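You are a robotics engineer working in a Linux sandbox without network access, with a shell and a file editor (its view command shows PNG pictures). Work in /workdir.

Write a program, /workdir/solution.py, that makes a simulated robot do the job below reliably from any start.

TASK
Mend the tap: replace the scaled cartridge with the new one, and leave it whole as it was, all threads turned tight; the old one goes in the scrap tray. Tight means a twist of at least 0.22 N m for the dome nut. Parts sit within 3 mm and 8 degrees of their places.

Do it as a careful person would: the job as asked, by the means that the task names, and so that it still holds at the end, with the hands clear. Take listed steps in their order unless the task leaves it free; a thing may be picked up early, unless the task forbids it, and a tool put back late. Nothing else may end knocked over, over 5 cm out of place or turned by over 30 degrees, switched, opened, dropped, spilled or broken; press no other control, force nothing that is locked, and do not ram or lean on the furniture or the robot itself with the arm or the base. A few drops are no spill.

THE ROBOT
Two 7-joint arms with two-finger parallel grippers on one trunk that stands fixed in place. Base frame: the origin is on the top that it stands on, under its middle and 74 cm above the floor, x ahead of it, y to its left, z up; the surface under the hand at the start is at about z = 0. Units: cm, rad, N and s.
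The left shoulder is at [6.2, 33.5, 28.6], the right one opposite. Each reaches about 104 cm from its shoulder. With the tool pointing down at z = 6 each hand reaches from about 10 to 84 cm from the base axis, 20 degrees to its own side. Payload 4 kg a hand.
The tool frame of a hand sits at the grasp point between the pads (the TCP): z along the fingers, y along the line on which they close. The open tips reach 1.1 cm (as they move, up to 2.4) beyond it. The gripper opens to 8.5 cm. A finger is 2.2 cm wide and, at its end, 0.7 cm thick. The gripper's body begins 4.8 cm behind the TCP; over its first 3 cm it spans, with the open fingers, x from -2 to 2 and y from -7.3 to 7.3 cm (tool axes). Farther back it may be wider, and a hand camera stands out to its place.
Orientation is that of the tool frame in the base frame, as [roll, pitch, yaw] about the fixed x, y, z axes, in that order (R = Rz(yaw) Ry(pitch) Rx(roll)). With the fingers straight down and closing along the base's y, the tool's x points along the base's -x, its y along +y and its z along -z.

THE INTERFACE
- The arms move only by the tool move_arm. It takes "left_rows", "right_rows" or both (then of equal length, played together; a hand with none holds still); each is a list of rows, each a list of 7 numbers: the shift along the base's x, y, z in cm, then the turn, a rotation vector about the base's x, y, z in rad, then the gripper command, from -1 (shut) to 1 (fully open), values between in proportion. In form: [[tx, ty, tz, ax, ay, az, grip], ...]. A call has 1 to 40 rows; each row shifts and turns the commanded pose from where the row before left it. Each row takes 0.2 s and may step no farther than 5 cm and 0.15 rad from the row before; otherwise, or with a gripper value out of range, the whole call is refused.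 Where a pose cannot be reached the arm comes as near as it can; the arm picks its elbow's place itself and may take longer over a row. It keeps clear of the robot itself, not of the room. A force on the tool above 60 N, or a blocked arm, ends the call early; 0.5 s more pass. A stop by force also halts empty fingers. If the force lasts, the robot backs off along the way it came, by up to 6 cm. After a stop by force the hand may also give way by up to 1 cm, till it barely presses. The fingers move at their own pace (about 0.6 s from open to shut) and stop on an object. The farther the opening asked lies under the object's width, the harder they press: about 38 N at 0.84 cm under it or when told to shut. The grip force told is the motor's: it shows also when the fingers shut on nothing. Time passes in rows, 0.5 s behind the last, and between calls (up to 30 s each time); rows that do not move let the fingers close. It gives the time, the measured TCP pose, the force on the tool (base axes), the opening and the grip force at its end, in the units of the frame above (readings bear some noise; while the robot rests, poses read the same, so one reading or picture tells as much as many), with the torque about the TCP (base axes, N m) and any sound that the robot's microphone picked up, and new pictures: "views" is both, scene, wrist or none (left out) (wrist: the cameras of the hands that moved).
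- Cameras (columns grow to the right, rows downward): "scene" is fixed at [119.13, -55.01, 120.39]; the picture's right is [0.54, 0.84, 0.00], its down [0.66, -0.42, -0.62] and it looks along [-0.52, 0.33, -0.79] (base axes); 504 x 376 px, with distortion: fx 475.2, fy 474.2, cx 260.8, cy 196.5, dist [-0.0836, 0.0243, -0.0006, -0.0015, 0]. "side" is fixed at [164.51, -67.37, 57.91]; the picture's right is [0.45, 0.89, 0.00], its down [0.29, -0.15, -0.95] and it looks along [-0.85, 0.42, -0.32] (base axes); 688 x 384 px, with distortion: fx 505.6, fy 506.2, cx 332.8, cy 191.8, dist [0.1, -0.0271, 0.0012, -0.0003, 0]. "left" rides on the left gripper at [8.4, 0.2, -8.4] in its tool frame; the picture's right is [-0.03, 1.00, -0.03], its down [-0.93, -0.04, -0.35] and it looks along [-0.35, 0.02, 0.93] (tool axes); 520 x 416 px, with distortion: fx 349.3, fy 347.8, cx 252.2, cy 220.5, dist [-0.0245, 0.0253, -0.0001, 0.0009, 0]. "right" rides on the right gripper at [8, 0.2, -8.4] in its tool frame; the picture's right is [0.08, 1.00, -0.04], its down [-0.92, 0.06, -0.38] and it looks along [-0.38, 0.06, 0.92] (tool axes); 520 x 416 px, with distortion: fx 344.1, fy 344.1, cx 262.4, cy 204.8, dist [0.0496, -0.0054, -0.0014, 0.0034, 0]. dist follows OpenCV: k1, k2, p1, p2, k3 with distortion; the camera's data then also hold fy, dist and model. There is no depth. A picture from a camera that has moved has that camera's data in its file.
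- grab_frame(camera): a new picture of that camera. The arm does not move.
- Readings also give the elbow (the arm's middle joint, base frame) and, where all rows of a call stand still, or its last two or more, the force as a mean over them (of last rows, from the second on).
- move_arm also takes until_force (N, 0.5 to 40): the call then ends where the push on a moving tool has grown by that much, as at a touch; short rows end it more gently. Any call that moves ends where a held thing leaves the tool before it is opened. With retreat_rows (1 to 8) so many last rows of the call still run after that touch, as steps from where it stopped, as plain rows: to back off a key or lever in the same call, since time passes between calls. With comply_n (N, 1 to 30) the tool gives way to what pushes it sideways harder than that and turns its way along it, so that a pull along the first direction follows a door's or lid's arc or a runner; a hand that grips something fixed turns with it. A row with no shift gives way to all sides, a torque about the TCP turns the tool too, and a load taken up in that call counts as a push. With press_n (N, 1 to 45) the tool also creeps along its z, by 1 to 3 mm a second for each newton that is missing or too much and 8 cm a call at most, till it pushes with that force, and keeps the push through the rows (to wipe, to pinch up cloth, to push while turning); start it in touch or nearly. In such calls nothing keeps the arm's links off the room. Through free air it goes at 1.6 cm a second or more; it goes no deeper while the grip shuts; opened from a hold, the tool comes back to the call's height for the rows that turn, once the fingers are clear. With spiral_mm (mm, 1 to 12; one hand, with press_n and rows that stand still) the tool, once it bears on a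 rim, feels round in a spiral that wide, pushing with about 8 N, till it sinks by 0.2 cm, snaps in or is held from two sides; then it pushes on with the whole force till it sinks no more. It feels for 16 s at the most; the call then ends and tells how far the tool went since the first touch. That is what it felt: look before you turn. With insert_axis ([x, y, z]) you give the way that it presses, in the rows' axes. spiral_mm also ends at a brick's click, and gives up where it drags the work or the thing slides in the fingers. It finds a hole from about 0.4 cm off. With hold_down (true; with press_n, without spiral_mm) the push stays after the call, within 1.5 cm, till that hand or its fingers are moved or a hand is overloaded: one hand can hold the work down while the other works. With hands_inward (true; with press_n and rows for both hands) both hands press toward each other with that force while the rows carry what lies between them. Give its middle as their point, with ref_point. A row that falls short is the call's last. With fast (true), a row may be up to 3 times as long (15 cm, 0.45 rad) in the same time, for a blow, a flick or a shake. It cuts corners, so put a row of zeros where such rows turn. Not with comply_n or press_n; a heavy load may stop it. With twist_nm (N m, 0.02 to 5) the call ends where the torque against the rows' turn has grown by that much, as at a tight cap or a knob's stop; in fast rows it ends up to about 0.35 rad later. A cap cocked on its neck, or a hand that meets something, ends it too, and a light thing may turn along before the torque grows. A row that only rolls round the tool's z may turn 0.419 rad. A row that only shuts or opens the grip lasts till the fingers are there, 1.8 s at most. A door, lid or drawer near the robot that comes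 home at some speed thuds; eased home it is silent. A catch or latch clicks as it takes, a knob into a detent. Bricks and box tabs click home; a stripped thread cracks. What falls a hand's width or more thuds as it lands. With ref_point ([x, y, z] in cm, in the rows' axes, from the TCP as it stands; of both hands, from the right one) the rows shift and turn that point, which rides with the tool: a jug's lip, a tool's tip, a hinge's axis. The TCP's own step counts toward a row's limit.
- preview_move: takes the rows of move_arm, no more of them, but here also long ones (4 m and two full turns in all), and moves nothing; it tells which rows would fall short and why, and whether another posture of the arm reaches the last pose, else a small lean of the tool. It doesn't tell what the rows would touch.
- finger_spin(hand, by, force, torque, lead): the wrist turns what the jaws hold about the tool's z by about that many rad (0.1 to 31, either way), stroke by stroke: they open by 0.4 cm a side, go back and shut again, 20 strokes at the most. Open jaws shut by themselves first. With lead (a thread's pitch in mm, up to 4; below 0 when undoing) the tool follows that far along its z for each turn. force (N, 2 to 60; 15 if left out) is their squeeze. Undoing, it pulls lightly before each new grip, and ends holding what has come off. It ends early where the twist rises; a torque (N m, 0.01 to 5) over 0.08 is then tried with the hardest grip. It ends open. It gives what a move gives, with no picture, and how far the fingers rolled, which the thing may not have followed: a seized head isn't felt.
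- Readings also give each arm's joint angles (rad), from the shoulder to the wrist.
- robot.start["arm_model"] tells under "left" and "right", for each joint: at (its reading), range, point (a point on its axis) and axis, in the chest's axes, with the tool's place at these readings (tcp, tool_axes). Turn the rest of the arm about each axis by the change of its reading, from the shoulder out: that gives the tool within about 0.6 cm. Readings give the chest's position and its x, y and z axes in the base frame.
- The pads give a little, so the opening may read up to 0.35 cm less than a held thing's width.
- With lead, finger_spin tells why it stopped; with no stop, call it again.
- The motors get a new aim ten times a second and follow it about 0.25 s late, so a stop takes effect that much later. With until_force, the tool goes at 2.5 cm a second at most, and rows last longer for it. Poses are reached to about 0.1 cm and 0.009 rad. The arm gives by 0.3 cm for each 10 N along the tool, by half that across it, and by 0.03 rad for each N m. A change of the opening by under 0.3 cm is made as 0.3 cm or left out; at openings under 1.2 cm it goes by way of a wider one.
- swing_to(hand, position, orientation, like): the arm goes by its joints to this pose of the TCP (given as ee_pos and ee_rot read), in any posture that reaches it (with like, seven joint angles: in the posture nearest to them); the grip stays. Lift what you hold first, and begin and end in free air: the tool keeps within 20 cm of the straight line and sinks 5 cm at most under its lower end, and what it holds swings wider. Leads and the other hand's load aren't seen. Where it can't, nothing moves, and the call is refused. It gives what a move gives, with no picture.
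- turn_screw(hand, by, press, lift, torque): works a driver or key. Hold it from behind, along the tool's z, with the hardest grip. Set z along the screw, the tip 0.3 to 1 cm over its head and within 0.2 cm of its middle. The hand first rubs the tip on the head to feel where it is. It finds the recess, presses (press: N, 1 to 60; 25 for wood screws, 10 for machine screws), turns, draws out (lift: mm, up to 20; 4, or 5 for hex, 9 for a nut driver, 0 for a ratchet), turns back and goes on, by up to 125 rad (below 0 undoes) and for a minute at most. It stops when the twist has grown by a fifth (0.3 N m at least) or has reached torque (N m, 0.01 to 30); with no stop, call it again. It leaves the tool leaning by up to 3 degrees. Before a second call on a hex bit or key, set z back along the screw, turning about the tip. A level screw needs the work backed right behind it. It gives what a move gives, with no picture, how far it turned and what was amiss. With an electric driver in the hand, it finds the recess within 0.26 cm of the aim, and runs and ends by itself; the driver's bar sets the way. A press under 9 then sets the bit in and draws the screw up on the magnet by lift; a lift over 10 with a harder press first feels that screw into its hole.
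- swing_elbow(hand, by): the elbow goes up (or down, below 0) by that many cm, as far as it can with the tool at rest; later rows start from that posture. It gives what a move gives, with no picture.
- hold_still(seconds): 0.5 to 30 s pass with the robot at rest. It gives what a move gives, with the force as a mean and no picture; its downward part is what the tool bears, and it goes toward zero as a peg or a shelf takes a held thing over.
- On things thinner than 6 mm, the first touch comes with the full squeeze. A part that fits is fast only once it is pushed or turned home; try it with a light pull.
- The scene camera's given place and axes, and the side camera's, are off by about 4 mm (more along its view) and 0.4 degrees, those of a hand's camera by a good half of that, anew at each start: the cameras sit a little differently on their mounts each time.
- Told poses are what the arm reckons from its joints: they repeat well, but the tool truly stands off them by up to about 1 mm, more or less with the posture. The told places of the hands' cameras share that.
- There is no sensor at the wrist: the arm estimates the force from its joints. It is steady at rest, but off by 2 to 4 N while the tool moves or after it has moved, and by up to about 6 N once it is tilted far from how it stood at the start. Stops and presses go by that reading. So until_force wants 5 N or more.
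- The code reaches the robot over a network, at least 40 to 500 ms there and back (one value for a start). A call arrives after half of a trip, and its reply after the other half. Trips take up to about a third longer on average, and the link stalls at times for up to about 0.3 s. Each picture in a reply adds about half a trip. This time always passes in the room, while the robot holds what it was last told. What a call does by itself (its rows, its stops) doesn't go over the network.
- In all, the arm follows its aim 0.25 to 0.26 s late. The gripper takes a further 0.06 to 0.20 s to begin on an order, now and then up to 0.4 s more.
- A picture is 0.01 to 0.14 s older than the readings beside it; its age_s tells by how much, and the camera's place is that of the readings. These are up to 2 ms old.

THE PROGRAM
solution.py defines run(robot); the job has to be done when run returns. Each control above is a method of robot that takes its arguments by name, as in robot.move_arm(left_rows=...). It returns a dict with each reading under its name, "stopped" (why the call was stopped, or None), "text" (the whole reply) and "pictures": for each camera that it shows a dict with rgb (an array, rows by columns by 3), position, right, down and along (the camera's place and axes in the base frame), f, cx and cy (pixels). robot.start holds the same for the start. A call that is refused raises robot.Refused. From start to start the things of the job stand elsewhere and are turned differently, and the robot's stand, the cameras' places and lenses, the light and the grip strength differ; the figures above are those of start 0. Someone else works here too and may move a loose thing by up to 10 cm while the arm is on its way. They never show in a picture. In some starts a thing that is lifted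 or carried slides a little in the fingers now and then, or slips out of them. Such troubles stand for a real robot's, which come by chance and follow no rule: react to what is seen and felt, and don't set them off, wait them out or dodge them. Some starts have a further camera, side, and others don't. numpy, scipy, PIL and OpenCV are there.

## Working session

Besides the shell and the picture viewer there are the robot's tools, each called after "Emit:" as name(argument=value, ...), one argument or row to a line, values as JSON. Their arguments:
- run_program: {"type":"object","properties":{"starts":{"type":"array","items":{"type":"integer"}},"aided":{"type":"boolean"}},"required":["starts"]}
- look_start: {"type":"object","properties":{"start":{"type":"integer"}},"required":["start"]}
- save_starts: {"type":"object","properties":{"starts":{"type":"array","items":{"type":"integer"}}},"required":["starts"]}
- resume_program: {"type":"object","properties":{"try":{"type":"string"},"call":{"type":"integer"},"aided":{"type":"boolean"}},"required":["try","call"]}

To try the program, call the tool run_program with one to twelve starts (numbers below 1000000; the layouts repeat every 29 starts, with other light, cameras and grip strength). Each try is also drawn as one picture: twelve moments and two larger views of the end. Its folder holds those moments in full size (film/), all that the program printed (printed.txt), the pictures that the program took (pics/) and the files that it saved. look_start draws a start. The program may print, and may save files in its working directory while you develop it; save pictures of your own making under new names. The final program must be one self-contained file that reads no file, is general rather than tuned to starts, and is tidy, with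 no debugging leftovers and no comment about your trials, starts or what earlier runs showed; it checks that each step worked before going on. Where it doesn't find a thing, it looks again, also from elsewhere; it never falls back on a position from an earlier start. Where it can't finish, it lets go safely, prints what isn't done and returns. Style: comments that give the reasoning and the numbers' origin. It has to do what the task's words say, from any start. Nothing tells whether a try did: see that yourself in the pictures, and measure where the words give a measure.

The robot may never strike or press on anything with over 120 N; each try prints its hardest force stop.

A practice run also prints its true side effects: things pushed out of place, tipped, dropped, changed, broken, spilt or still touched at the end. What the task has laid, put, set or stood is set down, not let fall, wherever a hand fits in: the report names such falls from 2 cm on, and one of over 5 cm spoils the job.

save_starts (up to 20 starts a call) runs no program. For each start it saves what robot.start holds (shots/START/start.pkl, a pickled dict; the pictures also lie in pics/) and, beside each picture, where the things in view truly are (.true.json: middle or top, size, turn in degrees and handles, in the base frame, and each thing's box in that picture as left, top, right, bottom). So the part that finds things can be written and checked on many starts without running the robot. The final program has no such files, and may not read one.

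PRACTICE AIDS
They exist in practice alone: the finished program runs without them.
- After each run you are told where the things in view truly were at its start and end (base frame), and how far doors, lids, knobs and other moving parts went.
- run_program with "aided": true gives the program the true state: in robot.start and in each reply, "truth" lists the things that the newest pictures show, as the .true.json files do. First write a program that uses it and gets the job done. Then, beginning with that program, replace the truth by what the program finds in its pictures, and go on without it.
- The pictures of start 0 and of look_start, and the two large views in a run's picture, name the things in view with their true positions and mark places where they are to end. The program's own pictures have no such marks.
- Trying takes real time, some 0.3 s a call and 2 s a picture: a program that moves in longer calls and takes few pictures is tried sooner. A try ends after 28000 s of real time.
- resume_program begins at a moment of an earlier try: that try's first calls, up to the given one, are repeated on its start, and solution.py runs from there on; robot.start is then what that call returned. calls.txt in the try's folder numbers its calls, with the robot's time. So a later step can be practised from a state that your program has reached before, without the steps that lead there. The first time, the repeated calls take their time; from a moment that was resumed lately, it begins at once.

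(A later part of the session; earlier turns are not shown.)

View /workdir/v/a.png

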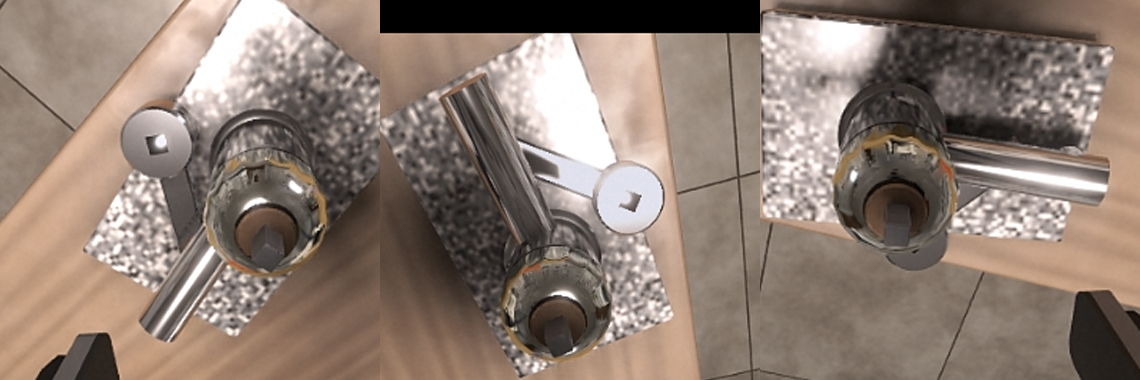

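```bash
cd /workdir && sh mk.sh; cat mk.sh; wc src/*.py; cat src/a_head.py src/s_shape.py src/b_view.py
```

```text
cd /workdir; cat src/a_head.py src/s_shape.py src/b_view.py src/d_find.py src/e_fit.py src/c_arm.py src/f_job.py src/dev.py > solution.py; python -m pyflakes solution.py 2>/dev/null; python -c "import solution"
   90   269  2378 src/a_head.py
   58   379  3062 src/b_view.py
  245  1509 12507 src/c_arm.py
  160   955  7324 src/d_find.py
   73   284  4558 src/dev.py
  121   773  6396 src/e_fit.py
  938  5453 48070 src/f_job.py
   61   441  3234 src/s_shape.py
   25    71  1456 src/x_survey.py
 1771 10134 88985 total
"""Mend the mixer tap: change its scaled cartridge for the new one."""
import contextlib
import functools
import itertools

import cv2
import numpy as np
from scipy.spatial.distance import cdist
from scipy.spatial.transform import Rotation

UP = np.array([0.0, 0.0, 1.0])
DEG = np.pi / 180


class Failed(Exception):
    """A step did not work; the message says what was seen or felt."""


# ---------------------------------------------------------------- geometry

def turn(vector):
    return Rotation.from_rotvec(vector).as_matrix()


def turn_z(angle):
    return turn(angle * UP)


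def heading(angle):
    return np.stack([np.cos(angle), np.sin(angle), np.zeros_like(angle)], axis=-1)


def bearing(vector):
    return np.arctan2(vector[1], vector[0])


def wrap(angle):
    return (angle + np.pi) % (2 * np.pi) - np.pi


def flat_distance(a, b):
    return np.linalg.norm((np.asarray(a) - b)[..., :2], axis=-1)


def at_height(point, z):
    return np.array([point[0], point[1], z])


class Pose:
    """A place with its axes as columns. Called with its own points, it gives base-frame ones."""

    def __init__(self, origin, axes):
        self.origin, self.axes = np.array(origin, float), axes

    def __call__(self, points):
        return self.origin + np.asarray(points) @ self.axes.T

    def __mul__(self, other):
        return Pose(self(other.origin), self.axes @ other.axes)

    def inverse(self):
        return Pose(-self.origin @ self.axes, self.axes.T)

    def moved(self, shift, spin=(0, 0, 0)):
        return Pose(self.origin + shift, turn(spin) @ self.axes)

    @property
    def yaw(self):
        return bearing(self.axes[:, 0])

    @property
    def tilt(self):
        return np.arccos(np.clip(self.axes[2, 2], -1, 1))


def tool_axes(roll, lean=0.0, lean_to=0.0):
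    """Fingers down and the camera toward `roll`; then the wrist leans toward `lean_to`."""
    return turn(lean * heading(lean_to + np.pi / 2)) @ turn_z(roll) @ np.diag([1.0, -1.0, -1.0])


def balls(start, end, radius):
    """A rod as rows of (x, y, z, radius)."""
    count = int(np.linalg.norm(np.subtract(end, start)) / radius) + 2
    return np.c_[np.linspace(start, end, count), np.full(count, radius)]


def gap(first, second):
    """The least distance between two sets of balls."""
    return (cdist(first[:, :3], second[:, :3]) - first[:, 3:] - second[:, 3]).min()


# ---------------------------------------------------------------- the parts

def box(x0, x1, half_width, z0, z1):
    return np.array(list(itertools.product((x0, x1), (-half_width, half_width), (z0, z1))), float)


def lathe(*rings):
    """A round solid from its (radius, height) pairs."""
    return np.vstack([radius * heading(np.arange(0, 360, 9) * DEG) + z * UP for radius, z in rings])


def raised(shape, z):
    return [(piece + z * UP, crisp) for piece, crisp in shape]


LEVER_FOOT, NUT_FOOT, CARTRIDGE_FOOT = 12.8, 9.45, 7.87
SLAB = [(box(-7.0, 10.7, 5.6, 0, 2.8), True), (box(-7.0, 10.7, 5.6, 2.8, 2.8), True),
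        (lathe((3.1, 3), (3.1, 3.5)), False),
        (box(0, 10.7, 1.3, 5, 8.5), False), (lathe((2.6, 3), (2.6, 11)), False)]
NECK = [(lathe((2.08, 10.7)), True), (lathe((1.76, 10.7)), True)]
LEVER = [(lathe((1.82, 0), (1.82, 2.2)), False), (box(0, 7.45, 0.72, 2.33, 2.33), True),
         (lathe((1.63, 2.38)), True),
         (lathe((0.22, 2.38)) + [0.37, 0.38, 0], True), (lathe((0.22, 2.38)) + [0.37, -0.38, 0], True)]
NUT = [(lathe((2.42, 0), (2.42, 1.47), (2.36, 1.9), (1.95, 2.4), (1.52, 2.8)), True),
       (lathe((1.2, 2.8)), True)]
CARTRIDGE = [(lathe((1.64, 0.1), (1.64, 3.2)), True), (lathe((1.64, 3.2)), True),
             (box(1.64, 1.9, 0.27, 2.4, 3.2), True), (box(1.1, 1.9, 0.27, 3.2, 3.2), True),
             (lathe((1.1, 3.2), (1.1, 4.68)), True), (lathe((1.07, 4.7)), True),
             (box(-0.41, 0.41, 0.41, 4.7, 6.32), True), (box(-0.4, 0.4, 0.4, 6.32, 6.32), True)]
WHOLE_TAP = SLAB + [(lathe((2.6, 11), (1.8, 15)), False)] + raised(LEVER, LEVER_FOOT)

# How else each part comes to rest after a fall: its axes then, and what shows of it.
ON_BACK, ON_SIDE = turn([np.pi, 0, 0]), turn([np.pi / 2, 0, 0])
LEVER_UNDERSIDE = [(box(0, 7.45, 0.72, 1.85, 1.85), True), LEVER[0], (lathe((1.76, 0)), True),
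                   (box(-0.42, 0.42, 0.42, 0, 0), True)]
LEVER_PROFILE = [(box(0, 7.45, 0.68, 1.85, 2.33), True), (lathe((1.8, 0.05), (1.8, 2.25)), True)]
# On its side the lever rolls on till its tip, 8 degrees down, meets the table.
LEVER_RESTS = [(ON_BACK, LEVER_UNDERSIDE)] + [(turn([0, 8 * DEG, 0]) @ side, LEVER_PROFILE)
                                              for side in (ON_SIDE, ON_SIDE.T)]
NUT_RESTS = [(ON_BACK, [NUT[0], (lathe((2.42, 0)), True), (lathe((2.1, 0)), True)]), (ON_SIDE, NUT[:1])]
CARTRIDGE_RESTS = [(ON_SIDE, [(lathe((0.5, 4.7), (0.5, 6.32)), True), CARTRIDGE[4], CARTRIDGE[0]])]


def standing(shape, scale, spot, axes):
    """The pose in which a shape, turned so, touches the level of a spot with its foot over it."""
    return Pose(spot - scale * min((piece @ axes[2]).min() for piece, _ in shape) * UP, axes)


def finger_tips(width):
    """How far the tips stand beyond the TCP; they swing back as the jaws open."""
    return np.interp(width, [0, 4.9, 7, 8.5], [2.4, 2.2, 1.75, 1.1])


def fingers(width):
    """The two fingers with their links, in the tool's frame."""
    tips = finger_tips(width)
    return [piece + [0, side * (width / 2 + piece[:, 1].max()), tips] for side in (-1, 1)
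            for piece in (box(-1.15, 1.15, 0.45, -3.9, 0), box(-1.3, 1.3, 0.9, -3.9, -2),
                          box(-1.5, 1.5, 1.6, -6, -3.2))]


# ---------------------------------------------------------------- pictures

class View:
    """A picture with its camera: `axes` holds right, down and along as columns."""

    def __init__(self, picture):
        self.rgb = cv2.GaussianBlur(np.asarray(picture["rgb"], np.float32), (0, 0), 0.6)
        self.position = np.array(picture["position"], float)
        self.axes = np.array([picture["right"], picture["down"], picture["along"]], float).T
        self.focal = np.array([picture["f"], picture.get("fy", picture["f"])], float)
        self.centre = np.array([picture["cx"], picture["cy"]], float)
        self.dist = np.array(picture.get("dist", np.zeros(5)), float)
        self.clear = np.ones(self.rgb.shape[:2], np.float32)  # 0 where the fingers are in the way
        # Colours are judged by ratios, which shadows and exposure leave alone.
        red, green, blue = np.moveaxis(np.log(self.rgb + 12), 2, 0)
        self.redness, self.blueness = red - green, blue - red
        # For edges, shade counts as much as light, and hue more than brightness.
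        tones = 170 * np.log(self.rgb + 40)
        self.tones = 2.5 * tones - 1.5 * tones.mean(axis=2, keepdims=True)

    def slopes(self):
        """How the tones change along the rows and down the columns."""
        smooth = cv2.GaussianBlur(self.tones, (0, 0), 1.0)
        return [cv2.Sobel(smooth, -1, *order) / 4 for order in ((1, 0), (0, 1))]

    def project(self, points, mount=None):
        """Pixels of points. `mount` shifts and turns the camera, in its own axes."""
        local = (points - self.position) @ self.axes
        if mount is not None:
            local = (local - mount[:3]) @ turn(mount[3:])
        depth = np.maximum(local[..., 2], 1e-3)
        x, y = local[..., 0] / depth, local[..., 1] / depth
        k1, k2, p1, p2, k3 = self.dist
        r2 = np.minimum(x * x + y * y, 2.0)  # the lens model folds back far outside the picture
        gain = 1 + r2 * (k1 + r2 * (k2 + r2 * k3)) + 2 * np.clip(p1 * y + p2 * x, -0.1, 0.1)
        return np.stack([x * gain + p2 * r2, y * gain + p1 * r2], axis=-1) * self.focal + self.centre

    def unproject(self, pixels, z):
        """Where the rays through pixels meet the level z."""
        flat = (np.reshape(pixels, (-1, 1, 2)) - self.centre) / self.focal
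        flat = cv2.undistortPoints(flat, np.eye(3), self.dist)[:, 0]
        rays = np.c_[flat, np.ones(len(flat))] @ self.axes.T
        return self.position + rays * ((z - self.position[2]) / np.minimum(rays[:, 2:], -1e-3))

    def remount(self, mount):
        self.position, self.axes = self.position + self.axes @ mount[:3], self.axes @ turn(mount[3:])

    def hide(self, points):
        pixels = np.clip(self.project(points), -5000, 5000).astype(np.int32)
        cv2.fillConvexPoly(self.clear, cv2.convexHull(pixels), 0)


def sample(image, pixels):
    """Values of an image at a 2-d array of pixels; 0 outside."""
    return cv2.remap(image.astype(np.float32), pixels.astype(np.float32), None, cv2.INTER_LINEAR)
```

```bash
cd /workdir && cat src/d_find.py src/e_fit.py
```

```text
# ---------------------------------------------------------------- finding things roughly

CELL = 0.5


def table_grid(z):
    """Points over all that the arms reach."""
    x, y = np.meshgrid(np.arange(-10, 105, CELL), np.arange(-75, 75, CELL))
    return np.dstack([x, y, np.full_like(x, z)])


def blobs(view, mask, z):
    """For each patch of a mask, as if it lay at the level z: middle, sides, and if it is cut off."""
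    mask = (mask & (view.clear > 0)).astype(np.uint8)
    rim = cv2.erode(view.clear, np.ones((5, 5)), borderValue=0) == 0
    for contour in cv2.findContours(mask, cv2.RETR_EXTERNAL, cv2.CHAIN_APPROX_NONE)[0]:
        if len(contour) >= 12:
            outline = view.unproject(contour, z)[:, :2].astype(np.float32)
            middle, sides, _ = cv2.minAreaRect(outline)
            yield at_height(middle, z), sorted(sides), rim[contour[:, 0, 1], contour[:, 0, 0]].any()


def see_cartridge(view, table, limits=(0.45, 0.3)):
    """Blue patches of the cartridge's size: its body is 3.3 wide and looks up to 9 long."""
    for limit in limits:
        found = [middle for middle, (narrow, wide), _ in blobs(view, view.blueness > limit, table + 2.3)
                 if 1.8 < narrow < 5.5 and 2.8 < wide < 11]
        if found:
            return found
    return []


def key_direction(view, foot, scale):
    """The key is the one patch on the cartridge's shoulder that is not blue. Where the collar
    hides it, the collar is that patch, which is right within 30 degrees."""
    angles = np.arange(0, 360, 2) * DEG
    rings = np.multiply.outer([1.3, 1.4, 1.5], heading(angles)) + 3.2 * UP
    blue = sample(view.blueness, view.project(foot + scale * rings)).mean(axis=0)
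    return angles[sum(np.roll(blue, step) for step in range(-5, 6)).argmin()]


def see_tray(view, table):
    """Red squares of the tray's size (13 cm). The wood is reddish too and glare whitens the tray,
    so several limits are tried. One that is cut off counts if all its sides still show."""
    for limit in (0.85, 0.7, 0.55, 0.4, 0.3):
        found = [middle for middle, (narrow, wide), cut in blobs(view, view.redness > limit, table + 1.8)
                 if 11 < narrow and wide < 17.5 and wide - narrow < (1.2 if cut else 3)]
        if found:
            return found
    return []


def agreed(sightings):
    """Places in reach, those first that most views agree on. What is not on the table scatters."""
    left = np.array([point for point in sightings if np.linalg.norm(point) < 105]).reshape(-1, 3)
    places = []
    while len(left):
        near = cdist(left, left) < 2.5
        best = near[near.sum(axis=1).argmax()]
        places.append((left[best].mean(axis=0), best.sum()))
        left = left[~best]
    return places


def speckle(view):
    """1 where the picture is grey and grainy in every direction, as granite is and wood is not."""
    light = np.log(view.rgb.mean(axis=2) + 25)
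    grain = np.sqrt(np.maximum(cv2.cornerMinEigenVal(light, 5), 0))
    return np.clip(cv2.medianBlur(grain, 5) / 0.02 - 0.6, 0, 1)


def find_slab(views):
    """The middle and the long direction of the granite slab, and how well it stands out."""
    grid = table_grid(3.0)
    total = count = 0
    for view in views:
        pixels = view.project(grid)
        # Glare says nothing either way.
        seen = view.clear * (cv2.blur(view.rgb.min(axis=2), (5, 5)) < 235)
        total, count = total + sample(speckle(view) * seen, pixels), count + sample(seen, pixels)
    grainy = total / (count + 0.7)
    offsets = np.dstack(np.meshgrid(*[np.arange(-28, 29) * CELL] * 2))
    best = (-1.0, None, None)
    for yaw in np.arange(0, 180, 3) * DEG:
        beyond = (np.abs(offsets @ turn_z(yaw)[:2, :2]) - [9.4, 6.0]).max(axis=2)
        inside, border = (beyond < 0) & (beyond > -3), (beyond > 0) & (beyond < 2.5)
        match = cv2.filter2D(grainy, -1, inside / inside.sum() - border / border.sum())
        if match.max() > best[0]:
            best = (match.max(), grid.reshape(-1, 3)[match.argmax()], yaw)
    return best


def busy_places(views, spots, count):
    """The spots with the most edges round them, no two of them close together."""
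    total = seen = 0
    for view in views:
        slope = sum(np.linalg.norm(slope, axis=2) for slope in view.slopes)
        clear = cv2.erode(view.clear, np.ones((9, 9)))
        pixels = view.project(spots + 1.5 * UP)[None]
        total = total + sample(cv2.blur((slope > 30) * clear, (31, 31)), pixels)[0]
        seen = seen + sample(clear, pixels)[0]
    busy, places = total / (seen + 1), []
    for _ in range(min(count, len(spots))):
        places.append(spots[busy.argmax()])
        busy[flat_distance(spots, places[-1]) < 2.9] = -1
    return places


def bare_wood(view, probes):
    """Where a view shows bare table. Its colour is learnt at probes, most of which lie on it."""
    tint = cv2.blur(np.dstack([view.redness, view.blueness]), (5, 5))
    pixels = view.project(probes)[None]
    tints = sample(tint, pixels)[sample(view.clear, pixels) > 0.99]
    # Wood is the warmer half of what is there, and clearly warmer than granite, paper or tiles.
    tints = tints[tints[:, 1] < min(-0.25, np.median(tints[:, 1]) + 0.05)] if len(tints) else tints
    if len(tints) < 0.1 * len(probes):
        return np.zeros_like(view.clear)
    wood = np.median(tints, axis=0)
    return view.clear * (np.linalg.norm(tint - wood, axis=2) < 0.3 * np.linalg.norm(wood))


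def depth(mask):
    """How far (cm) each cell of a map lies inside a mask."""
    return np.minimum(cv2.distanceTransform(mask, cv2.DIST_L2, 5), 1000) * CELL


class Table:
    """A map of the bare table, and of what else stands on it besides the job's own things."""

    def __init__(self, views, things):
        grid = table_grid(0.0)
        self.corner = grid[0, 0, :2]
        ring = heading(np.arange(0, 360, 10) * DEG)
        probes = np.vstack([middle + radius * ring for middle, _ in things for radius in (11, 14)])
        votes = sum(sample(bare_wood(view, probes), view.project(grid)) for view in views)
        bare = cv2.medianBlur((votes > 2.5).astype(np.uint8), 5)
        self.bare = depth(bare) - depth(1 - bare)
        # Holes in the table's outline may be tall, as the leaflet is; outside it is free air.
        holes = np.zeros_like(bare)
        contours = cv2.findContours(bare, cv2.RETR_EXTERNAL, cv2.CHAIN_APPROX_SIMPLE)[0]
        if contours:
            cv2.fillConvexPoly(holes, cv2.convexHull(max(contours, key=cv2.contourArea)), 1)
        holes[votes > 1.5] = 0
        for middle, radius in things:
            holes[flat_distance(grid, middle) < radius] = 0
        holes = cv2.morphologyEx(holes, cv2.MORPH_OPEN, np.ones((9, 9)))
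        self.open = depth(1 - holes) - depth(holes)

    def at(self, image, points):
        return sample(image, (np.reshape(points, (1, -1, 3))[..., :2] - self.corner) / CELL)[0]

    def bare_radius(self, points):
        return self.at(self.bare, points)

    def gap(self, body, slope=0.0):
        """How far the balls that hang under the leaflet's height (27 cm) are from tall things,
        whose faces are taken to lean away by `slope`."""
        gaps = self.at(self.open, body[:, :3]) + slope * body[:, 2] - body[:, 3]
        return gaps[body[:, 2] - body[:, 3] < 28].min(initial=np.inf)

# ---------------------------------------------------------------- fitting outlines

def outline(view, shape, pose, scale, masked=True):
    """Points on the visible edges of a shape, 2 px apart, with their normals in the picture."""
    points, normals = [np.zeros((0, 3))], [np.zeros((0, 2))]
    clear = cv2.erode(np.maximum(view.clear, not masked), np.ones((7, 7)), borderValue=0)
    for piece, crisp in reversed(shape):
        pixels = view.project(pose(piece * scale))
        ring = cv2.convexHull(pixels.astype(np.float32), returnPoints=False).ravel()
        ring = np.r_[ring, ring[0]]
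        sides = np.diff(pixels[ring], axis=0)
        lengths = np.linalg.norm(sides, axis=1) + 1e-9
        run = np.r_[0, np.cumsum(lengths)]
        marks = np.arange(1, min(run[-1], 4000), 2)
        if crisp and len(marks):
            side = np.searchsorted(run, marks) - 1
            edge = np.stack([np.interp(marks, run, column) for column in piece[ring].T], axis=1)
            seen = sample(clear, view.project(pose(edge * scale))[None])[0] > 0.99
            points.append(edge[seen])
            normals.append((sides / lengths[:, None])[side[seen], ::-1] * [1, -1])
        # A piece hides those before it in the list, but not an edge that it shares with them.
        cover = np.zeros_like(clear)
        cv2.fillConvexPoly(cover, np.clip(pixels[ring], -5000, 5000).round().astype(np.int32), 1)
        clear *= 1 - cv2.erode(cover, np.ones((3, 3)))
    return np.vstack(points), np.vstack(normals)


def edges_across(view, pixels, normals, span):
    """Offsets (px) and strengths (0 to 1) of the edges that lie along each normal."""
    steps = np.arange(-span - 2, span + 3)
    colours = sample(view.tones, pixels[:, None] + steps[:, None] * normals[:, None])
    # Averaging along the outline keeps a true edge and evens out the granite's grain.
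    colours = cv2.blur(colours, (1, 7))
    slope = np.linalg.norm(colours[:, 2:] - colours[:, :-2], axis=2)
    before, here, after = slope[:, :-2], slope[:, 1:-1], slope[:, 2:]
    peak = (here > before) & (here >= after)
    offsets = steps[2:-2] + peak * (after - before) / np.maximum(4 * here - 2 * (before + after), 1e-6)
    return offsets, peak * here ** 2 / (here ** 2 + 30.0 ** 2)


class Fit:
    """Lays a shape's outline on the edges in some views.

    `slack` tells how far each unknown may be off: shift (3, cm), turn (3, rad), scale, and the
    camera's shift and turn on its bracket (6). `search` is how far off (cm) an edge may lie.
    The score is the share of the outline that found an edge.
    """

    def __init__(self, views, shape, pose, scale, slack, search, frame=np.eye(3)):
        self.views, self.shape, self.first, self.first_scale = views, shape, pose, scale
        self.slack, self.frame = np.r_[slack, np.zeros(13 - len(slack))], frame
        self.unknowns, self.score = np.zeros(13), 0.0
        for distance in (search, search / 2, 0.1):
            self.refine(distance)
        self.pose, self.scale, self.mount = self.state(self.unknowns)

    def state(self, unknowns):
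        change = unknowns * self.slack
        pose = self.first.moved(self.frame @ change[:3], self.frame @ change[3:6])
        return pose, self.first_scale + change[6], change[7:]

    def pixels(self, view, points, unknowns):
        pose, scale, mount = self.state(unknowns)
        return view.project(pose(points * scale), mount)

    def refine(self, distance):
        pose, scale, _ = self.state(self.unknowns)
        per_cm = np.mean([view.focal[0] / np.linalg.norm(pose.origin - view.position)
                          for view in self.views])
        span, rows = int(distance * per_cm) + 3, []
        for view in self.views:
            points, normals = outline(view, self.shape, pose, scale)
            if len(points) < 20:
                continue
            pixels = self.pixels(view, points, self.unknowns)
            slopes = [((self.pixels(view, points, self.unknowns + nudge) - pixels) * normals).sum(1) / 1e-3
                      for nudge in 1e-3 * np.eye(13)]
            rows.append((np.transpose(slopes), *edges_across(view, pixels, normals, span)))
        if not rows:
            self.score = 0.0
            return
        slopes, offsets, strengths = (np.vstack(part) for part in zip(*rows))
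        step = np.zeros(13)
        # Each point is drawn to the edges near it; the nearness shrinks till the true one is left.
        for blur in np.geomspace(span / 2, 0.7, 20):
            pulls = strengths * np.exp(-0.5 * ((offsets - (slopes @ step)[:, None]) / blur) ** 2)
            pull = pulls.sum(axis=1) + 1e-9
            # Neighbouring points share their errors, hence the small weight against the slack.
            weighted = slopes.T * (0.1 * pull / (pull + 0.3) / blur ** 2)
            step = np.linalg.solve(weighted @ slopes + np.eye(13),
                                   weighted @ ((pulls * offsets).sum(axis=1) / pull) - self.unknowns)
        self.unknowns, self.score = self.unknowns + step, pull.sum() / (len(pull) + 15)


def scan(views, shape, poses, scale, shifts):
    """Tries a shape at each pose and shift; gives the poses, those on the clearest edges first."""
    found = []
    for pose in poses:
        edges, shown = np.zeros((2, len(shifts)))
        for view in views:
            points, normals = (part[::2] for part in outline(view, shape, pose, scale, masked=False))
            if len(points) >= 10:
                pixels = view.project(pose(points * scale) + shifts[:, None])
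                across = sum(sample(slope, pixels) * part[:, None] for slope, part in zip(view.slopes, normals.T))
                strength = (cv2.blur(across, (4, 1)) ** 2).sum(axis=2)
                seen = sample(view.clear, pixels)
                edges += (seen * strength / (strength + 20.0 ** 2)).sum(axis=1)
                shown += seen.sum(axis=1)
        # A shape that is mostly hidden must not win on the little that shows.
        scores = edges / (shown + 25 * len(views))
        if scores.any():
            found.append((scores.max(), pose.moved(shifts[scores.argmax()])))
    return [pose for _, pose in sorted(found, key=lambda item: -item[0])]


def square(radius, pitch):
    """Level shifts on a grid."""
    ticks = np.arange(-radius, radius + pitch / 2, pitch)
    return np.array(list(itertools.product(ticks, ticks, [0.0])))
```

```bash
cd /workdir && cat src/c_arm.py; cat src/dev.py
```

```text
# ---------------------------------------------------------------- the arms

OPEN = 8.5
TRUNK = balls([0, 0, 0], [-12, 0, 90], 5.0)


class Arm:
    """One arm. Rows go on from the commanded pose, not the measured one, so both are kept."""

    def __init__(self, robot, side):
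        self.robot, self.side = robot, side
        model = robot.start["arm_model"][side]
        joints = np.array(model["point"]) + robot.start["chest position"]
        tcp = np.array(model["tcp"]) + robot.start["chest position"]
        self.shoulder = at_height(joints[0], joints[1][2])
        self.upper, self.fore, self.hand = np.linalg.norm(
            np.diff([joints[1], joints[3], joints[5], tcp], axis=0), axis=1)
        mirror = np.sign(model["axis"][0][2])
        self.signs = np.array([mirror, 1, -mirror, 1, -mirror, 1, -mirror])
        self.limits = np.array(model["range"]).T
        self.mount = np.zeros(6)
        self.read(robot.start)
        self.aim, self.tare = self.pose, self.force
        self.opening = min(self.width, OPEN)

    def read(self, reply):
        self.reply = reply
        self.pose = Pose(reply[self.side + "_ee_pos"],
                         Rotation.from_euler("xyz", reply[self.side + "_ee_rot"]).as_matrix())
        self.force = np.array(reply[self.side + "_force"], float)
        self.twist = reply[self.side + "_wrist_torque"][2]
        self.width = reply[self.side + "_grip_width"]
        self.joints = np.array(reply[self.side + "_joint angles"], float)

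    def picture(self):
        view = View(self.robot.grab_frame(camera=self.side)["pictures"][self.side])
        view.remount(self.mount)
        for piece in fingers(self.width):
            view.hide(self.pose(piece))
        return view

    # What the arm can reach

    def outward(self, point):
        return bearing(point - self.shoulder)

    def posture(self, pose):
        """Joint angles for a pose, with the elbow straight above the line from shoulder to wrist."""
        span = pose([0, 0, -self.hand]) - self.shoulder
        length, azimuth = np.linalg.norm(span), bearing(span)
        cosine = (length ** 2 - self.upper ** 2 - self.fore ** 2) / (2 * self.upper * self.fore)
        bend = np.arccos(np.clip(cosine, -1, 1))
        pitch = np.arccos(span[2] / length) - np.arctan2(
            self.fore * np.sin(bend), self.upper + self.fore * np.cos(bend))
        wrist = (turn_z(azimuth) @ turn([0, pitch + bend, 0])).T @ pose.axes @ turn_z(np.pi)
        hand = np.array([bearing(wrist[:, 2]), np.arccos(np.clip(wrist[2, 2], -1, 1)),
                         bearing(wrist[2] * [-1, 1, 1])])
        if abs(hand[0]) > 2.0:  # the flipped wrist gives the same pose with less twist
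            hand = hand * [1, -1, 1] + [np.pi, 0, np.pi]
        return self.signs * wrap(np.array([azimuth, pitch, 0, bend, *hand]))

    def forward(self, angles):
        """The elbow, the wrist and the tool's pose at some joint angles."""
        angles = self.signs * angles
        upper = Rotation.from_euler("ZYZ", angles[:3]).as_matrix()
        fore = upper @ turn([0, angles[3], 0])
        tool = fore @ Rotation.from_euler("ZYZ", angles[4:] + [0, 0, np.pi]).as_matrix()
        elbow = self.shoulder + self.upper * upper[:, 2]
        wrist = elbow + self.fore * fore[:, 2]
        return elbow, wrist, Pose(wrist + self.hand * tool[:, 2], tool)

    def room(self, *poses):
        """The least room (rad) that the joints have in these poses; below 0 is out of reach.
        The wrist must not come near straight or flip from one pose to the next either."""
        angles = np.array([self.posture(pose) for pose in poses])
        return min((angles - self.limits[0] - JOINT_RESERVE[0]).min(),
                   (self.limits[1] - angles - JOINT_RESERVE[1]).min(),
                   np.abs(angles[:, 5]).min() - 0.3, 1.5 - np.ptp(angles[:, 4]))

    def pointing(self, point, back, top, roll=None, least_lean=0):
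        """The most upright pose that points at `point` from `back` away and can withdraw to the
        height `top`. Leaning reaches what is too near or too far. None if nothing does."""
        out = self.outward(point)
        for lean in sorted(range(-45, 46, 3), key=abs):
            axes = tool_axes(out if roll is None else roll, lean * DEG, out)
            pose = Pose(point - back * axes[:, 2], axes)
            if abs(lean) >= least_lean and self.room(pose, withdrawn(pose, top)) > 0:
                return pose
        return None

    def strength(self, pose):
        """The upward pull (N) that is left once the shoulder (36 N m) and the wrist (8.3 N m)
        bear the arm's own weight, taken as 20, 21 and 9 N at the elbow, the wrist and the tool."""
        elbow, wrist, _ = self.forward(self.posture(pose))
        reaches = flat_distance([elbow, wrist, pose.origin], self.shoulder)
        return min((3600 - reaches @ [20, 21, 9]) / reaches[2],
                   830 / max(flat_distance(wrist, pose.origin), 1) - 9)

    def links(self, pose):
        """The arm down to the middle of the hand, as balls; its tubes are about 10 cm thick."""
        elbow, wrist, _ = self.forward(self.posture(pose))
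        corners = [at_height(self.shoulder, 0), self.shoulder, elbow, wrist, pose([0, 0, -20])]
        return np.vstack([balls(a, b, 5.0) for a, b in zip(corners, corners[1:])])

    def body(self, pose):
        return np.vstack([self.links(pose), hand_balls(pose)])

    # Moves

    def step(self, shift=(0, 0, 0), spin=(0, 0, 0), stride=2.0, turn_stride=0.14, **options):
        """Shift and turn the tool evenly, by so much in a row at most; gives the reply."""
        count = max(np.linalg.norm(shift) / stride, np.linalg.norm(spin) / turn_stride)
        count = int(np.clip(np.ceil(count), 1, 40))
        # The robot drops steps under 0.1 mm, so the running sum is what gets rounded.
        parts = np.diff(np.round(np.linspace(0, shift, count + 1), 2), axis=0)
        grip = 2 * self.opening / OPEN - 1
        rows = [[float(value) for value in (*part, *np.divide(spin, count), grip)] for part in parts]
        reply = self.robot.move_arm(**{self.side + "_rows": rows}, **options)
        self.read(reply)
        short = reply["stopped"] or ("out of reach" in reply["text"] and "out of reach")
        self.aim = self.pose if short else self.aim.moved(parts.sum(0), spin)
        if short and (not options or "left the tool" in short):
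            raise Failed(f"the {self.side} arm fell short: {short}")
        return reply

    def move(self, pose, **options):
        spin = Rotation.from_matrix(pose.axes @ self.aim.axes.T).as_rotvec()
        return self.step(pose.origin - self.aim.origin, spin, **options)

    def feel(self, pose, force=7, stride=0.25):
        """Creep to a pose; True if something was touched first. The force is off by up to 4 N."""
        self.tare = self.force
        return bool(self.move(pose, stride=stride, until_force=force)["stopped"])

    def bear(self, force):
        """Press straight down on what has just been felt; True if it snapped in.
        The arm springs sideways as it is loaded, which would slide the tap. Moving along the
        unwanted force, by a little less than the arm gives (20 N a cm), takes that out."""
        snapped = False
        for _ in range(14):
            excess = self.force - self.tare - force * UP
            if np.abs(excess).max() < 3:
                break
            snapped |= "snap" in self.step(np.clip(excess / 23, -0.6, 0.6), stride=0.3)["text"]
        if self.force[2] - self.tare[2] < force - 10:
            raise Failed(f"nothing bears the {self.side} hand's push")
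        return snapped

    def draw(self, height, axis, keyed):
        """Draw what is held straight up out of a bore. It would jam if the hand were let spring
        aside and tilt under the load, so each small step takes that back. Twisting it to and fro
        about `axis` halves the pull; up to the height `keyed` its key leaves little play for that."""
        start, tare, twist = self.pose, self.force, 0.0
        for count in range(40):
            risen = self.pose.origin[2] - start.origin[2]
            if risen > height:
                return
            tilt = Rotation.from_matrix(turn_z(twist) @ start.axes @ self.pose.axes.T).as_rotvec()
            more = (-1) ** count * (8 if risen > keyed else 1.5) * DEG - twist
            # An aim more than 2.3 cm ahead (41 N) would count as a blocked arm.
            up = min(0.3, 2.3 - (self.aim.origin[2] - self.pose.origin[2]))
            aside = (self.force - tare) / 30 + np.cross(more * UP, self.pose.origin - axis)
            self.step(at_height(aside, up), at_height(0.7 * tilt, more), stride=0.2, turn_stride=0.05)
            twist += more
            note('draw', self.pose.origin[2] - start.origin[2], (self.force - tare).round())
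        raise Failed(f"the {self.side} hand's pull does not free it")

    def jaws(self, opening):
        self.opening = float(np.clip(opening, 0, OPEN))
        self.step()

    def grip(self, width):
        """Shut the jaws, which now and then are slow; False if they end at another width."""
        self.jaws(0)
        if self.width > width + 0.15:
            self.step()
        return abs(self.width - width) < 0.4

    def swing(self, pose):
        """Go by the joints into the posture that the planning assumes."""
        reply = self.robot.swing_to(
            hand=self.side, position=pose.origin.tolist(), like=self.posture(pose).tolist(),
            orientation=Rotation.from_matrix(pose.axes).as_euler("xyz").tolist())
        self.read(reply)
        self.aim = self.pose if reply["stopped"] else pose
        if reply["stopped"]:
            raise Failed(f"the {self.side} arm was stopped: {reply['stopped']}")

    def way(self, start, pose, hop):
        """Poses on the joints' way from some angles to a pose, at the height of its higher end."""
        goal, level = self.posture(pose), max(self.forward(start)[2].origin[2], pose.origin[2])
        hops = int(np.abs(goal - start)[:6].max() / hop) + 1
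        poses = [self.forward(angles)[2] for angles in np.linspace(start, goal, hops + 1)[1:-1]]
        return [Pose(at_height(via.origin, level), via.axes) for via in poses]

    def raise_elbow(self):
        """The elbow wanders sideways while the hand rolls, which uses up the joints' room."""
        if abs(self.joints[2]) > 0.4:
            self.read(self.robot.swing_elbow(hand=self.side, by=30))
            self.aim = self.pose

    def travel(self, pose):
        """Swing to a pose in free air, in hops that are too short to sag."""
        self.raise_elbow()
        roll = (self.posture(pose)[6] - self.joints[6]) * self.signs[6]
        if abs(roll) > 0.6 and self.aim.axes[2, 2] < -0.9:  # rows roll the hand sooner than a swing
            self.step(spin=roll * self.aim.axes[:, 2], turn_stride=0.25)
        for via in self.way(self.joints, pose, 0.5):
            if self.room(via) > -0.05:
                with contextlib.suppress(self.robot.Refused):  # too near the other arm
                    self.swing(via)
        try:
            self.swing(pose)
        except self.robot.Refused:
            self.move(pose, turn_stride=0.07)

    @property
    def resting(self):
        """High over the table and folded to its own side, out of the other arm's way."""
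        azimuth = np.copysign(60 * DEG, self.shoulder[1])
        return Pose(at_height(self.shoulder + 32 * heading(azimuth), 40), tool_axes(azimuth))


# Kept from the lower and upper joint limits (rad); the elbow stays bent enough to be steered.
JOINT_RESERVE = np.array([[0.2, 0.1, 0, 0.45, 0.2, 0.1, 0.15], [0.2, 0.1, 0, 0.08, 0.2, 0.1, 0.15]])


def withdrawn(pose, z):
    """The pose moved back along the fingers to the height z."""
    return Pose(pose([0, 0, (z - pose.origin[2]) / pose.axes[2, 2]]), pose.axes)


def pinch(point, axes, width):
    """The pose in which the tips end at a point; a leaning tool has its pads' lower corners there."""
    dip = axes[2, 0]
    return Pose(point + 0.3 * abs(dip) * UP - axes @ [-np.clip(3 * dip, -0.8, 0.8), 0, finger_tips(width)], axes)


def hand_balls(pose):
    """Fingers, knuckles, palm and camera, from the gripper's given sizes."""
    rods = [([0, -2.5, 0], [0, 2.5, 0], 2.0), ([0, -5, -6], [0, 5, -6], 2.3),
            ([-1, 0, -11], [0, 0, -20], 5.0), ([8, 0, -10], [6, 0, -14], 3.3)]
    return np.vstack([balls(pose(a), pose(b), radius) for a, b, radius in rods])


# ======================================================= DEV WRAPPER
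import pickle, sys, time as _time, traceback
class Proxy:
    def __init__(s,r):
        s.r=r; s.start=dict(r.start); s.Refused=r.Refused; s.n=0; s.last=dict(r.start); s.T={}; s.C={}; s.calls=0; s.upd(r.start); s.log=open('log.txt','w')
        pickle.dump(dict(r.start),open('start.pkl','wb'))
    def upd(s,rep):
        for t in rep.get('truth') or []:
            s.T[t['name']]=t
            if 'centre' in t: s.C[t['name']]=t
    def tr(s,rep):
        o=[]
        for t in rep.get('truth') or []:
            if not any(w in t['name'] for w in('tap body','lever','nut','cartr','tray')): continue
            v=(t.get('centre') or t.get('top'),t.get('yaw'),t.get('tilt')); n=t['name']+str('top' in t)
            if s.__dict__.setdefault('seen',{}).get(n)!=v: o.append('%s %s y%s t%s'%(t['name'].replace('mixer tap ',''),*v))
            s.seen[n]=v
        return ' | '.join(o)
    def __getattr__(s,name):
        f=getattr(s.r,name)
        def g(**k):
            fr=sys._getframe(1); st=[]
            while fr and fr.f_code.co_name not in('run','_run0'):
                if not fr.f_code.co_name.startswith('<'): st.append(fr.f_code.co_name)
                fr=fr.f_back
            st=st[::-1]; s.calls+=1
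            try: rep=f(**k)
            except s.Refused as e:
                print(s.calls,'REFUSED',name,'/'.join(st),str(e)[:300],{a:np.round(b,2).tolist() for a,b in k.items() if a in('position','like')},file=s.log,flush=True); raise
            s.upd(rep); s.last.update(rep)
            h=k.get('hand') or k.get('camera') or ('left' if 'left_rows' in k else 'right')
            tag=''
            if name=='grab_frame':
                tag='%03d_%s'%(s.n,'-'.join([x for x in st if x not in('picture','look','step')][-3:])); s.n+=1
                P=dict(rep['pictures'][h]); P['rgb']=cv2.imencode('.png',np.asarray(P['rgb']))[1]
                pickle.dump(dict(P=P,cam=h,truth=rep.get('truth'),pos=s.last.get(h+'_ee_pos'),rot=s.last.get(h+'_ee_rot'),width=s.last.get(h+'_grip_width')),open(tag+'.pkl','wb'))
                print(s.calls,'PIC',tag,s.tr(rep),file=s.log,flush=True)
            elif h+'_ee_pos' in rep:
                ex=[l[:230] for l in rep['text'].split('\n') if l and not l.startswith(('left_','right_','chest','time_s')) and 'joints allow' not in l and 'as much as was asked; the' not in l and name!='grab_frame']
                R=Rotation.from_euler('xyz',rep[h+'_ee_rot']).as_matrix()
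                print(s.calls,rep['time_s'],'/'.join(st[-3:]),h[0],rep[h+'_ee_pos'],'roll',round(bearing(R[:,0])/DEG,1),'F',rep[h+'_force'],'T',rep[h+'_wrist_torque'][2],'w',rep[h+'_grip_width'],'g',round(rep[h+'_grasp_force']),
                      np.round(rep[h+'_joint angles'],1).tolist() if name!='move_arm' or 'turn_stride' in k or abs(np.sum(k[h+'_rows'],axis=0)[5])>1 else '',{a:b for a,b in k.items() if a in('until_force','press_n','twist_nm','spiral_mm')} or '',tag[:3],ex or '',file=s.log,flush=True)
            return rep
        return g
_run0=run
def run(robot):
    global PX,print
    PX=Proxy(robot); t=_time.process_time()
    try: _run0(PX)
    except Exception: print(traceback.format_exc(),file=PX.log,flush=True); print('CRASH',traceback.format_exc()[-200:])
    print('calls',PX.calls,'pics',PX.n,'cpu',round(_time.process_time()-t))
def note(*a):
    a=[np.round(x,2).tolist() if isinstance(x,(np.ndarray,float,np.floating)) else x for x in a]
    print('##',*a,file=PX.log,flush=True)

def true_pose(part,k):
    t=PX.C.get({'lever':'tap lever','old cartridge':'scaled cartridge'}.get(part.name,part.name))
    if t is None: return Pose([0,0,0],np.eye(3))
    R=turn_z(t['yaw']*DEG); dx={'lever':2.84,'dome nut':0}.get(part.name,0.13)*k
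    P=Pose(at_height(np.array(t['centre'])-dx*R[:,0],t['foot_top_z'][0]),R); P.t=t.get('tilt'); return P
def tap_error(P):
    b=PX.C.get('mixer tap body')
    if b is None: return ''
    k=b['size'][0]/17.7; R=turn_z(b['yaw']*DEG)
    return '%s %.1f'%((P.origin-at_height(b['centre'],b['foot_top_z'][0])+1.85*k*R[:,0]).round(2).tolist(),wrap(P.yaw-b['yaw']*DEG)/DEG)
def off(tool,a,b):
    return '%s %s %s'%(((b.origin-a.origin)@tool.axes).round(2).tolist(),(Rotation.from_matrix(b.axes@a.axes.T).as_rotvec()@tool.axes/DEG).round().astype(int).tolist(),getattr(b,'t',''))
def pull_log(arm,part):
    o=[]; t=arm.force[2]
    for i in range(7):
        rep=arm.step(0.3*UP,stride=0.2); o.append('%.0f%s'%(t-arm.force[2],'p'*('pop' in rep['text'])))
    note('PULL',part.name,*o)
```

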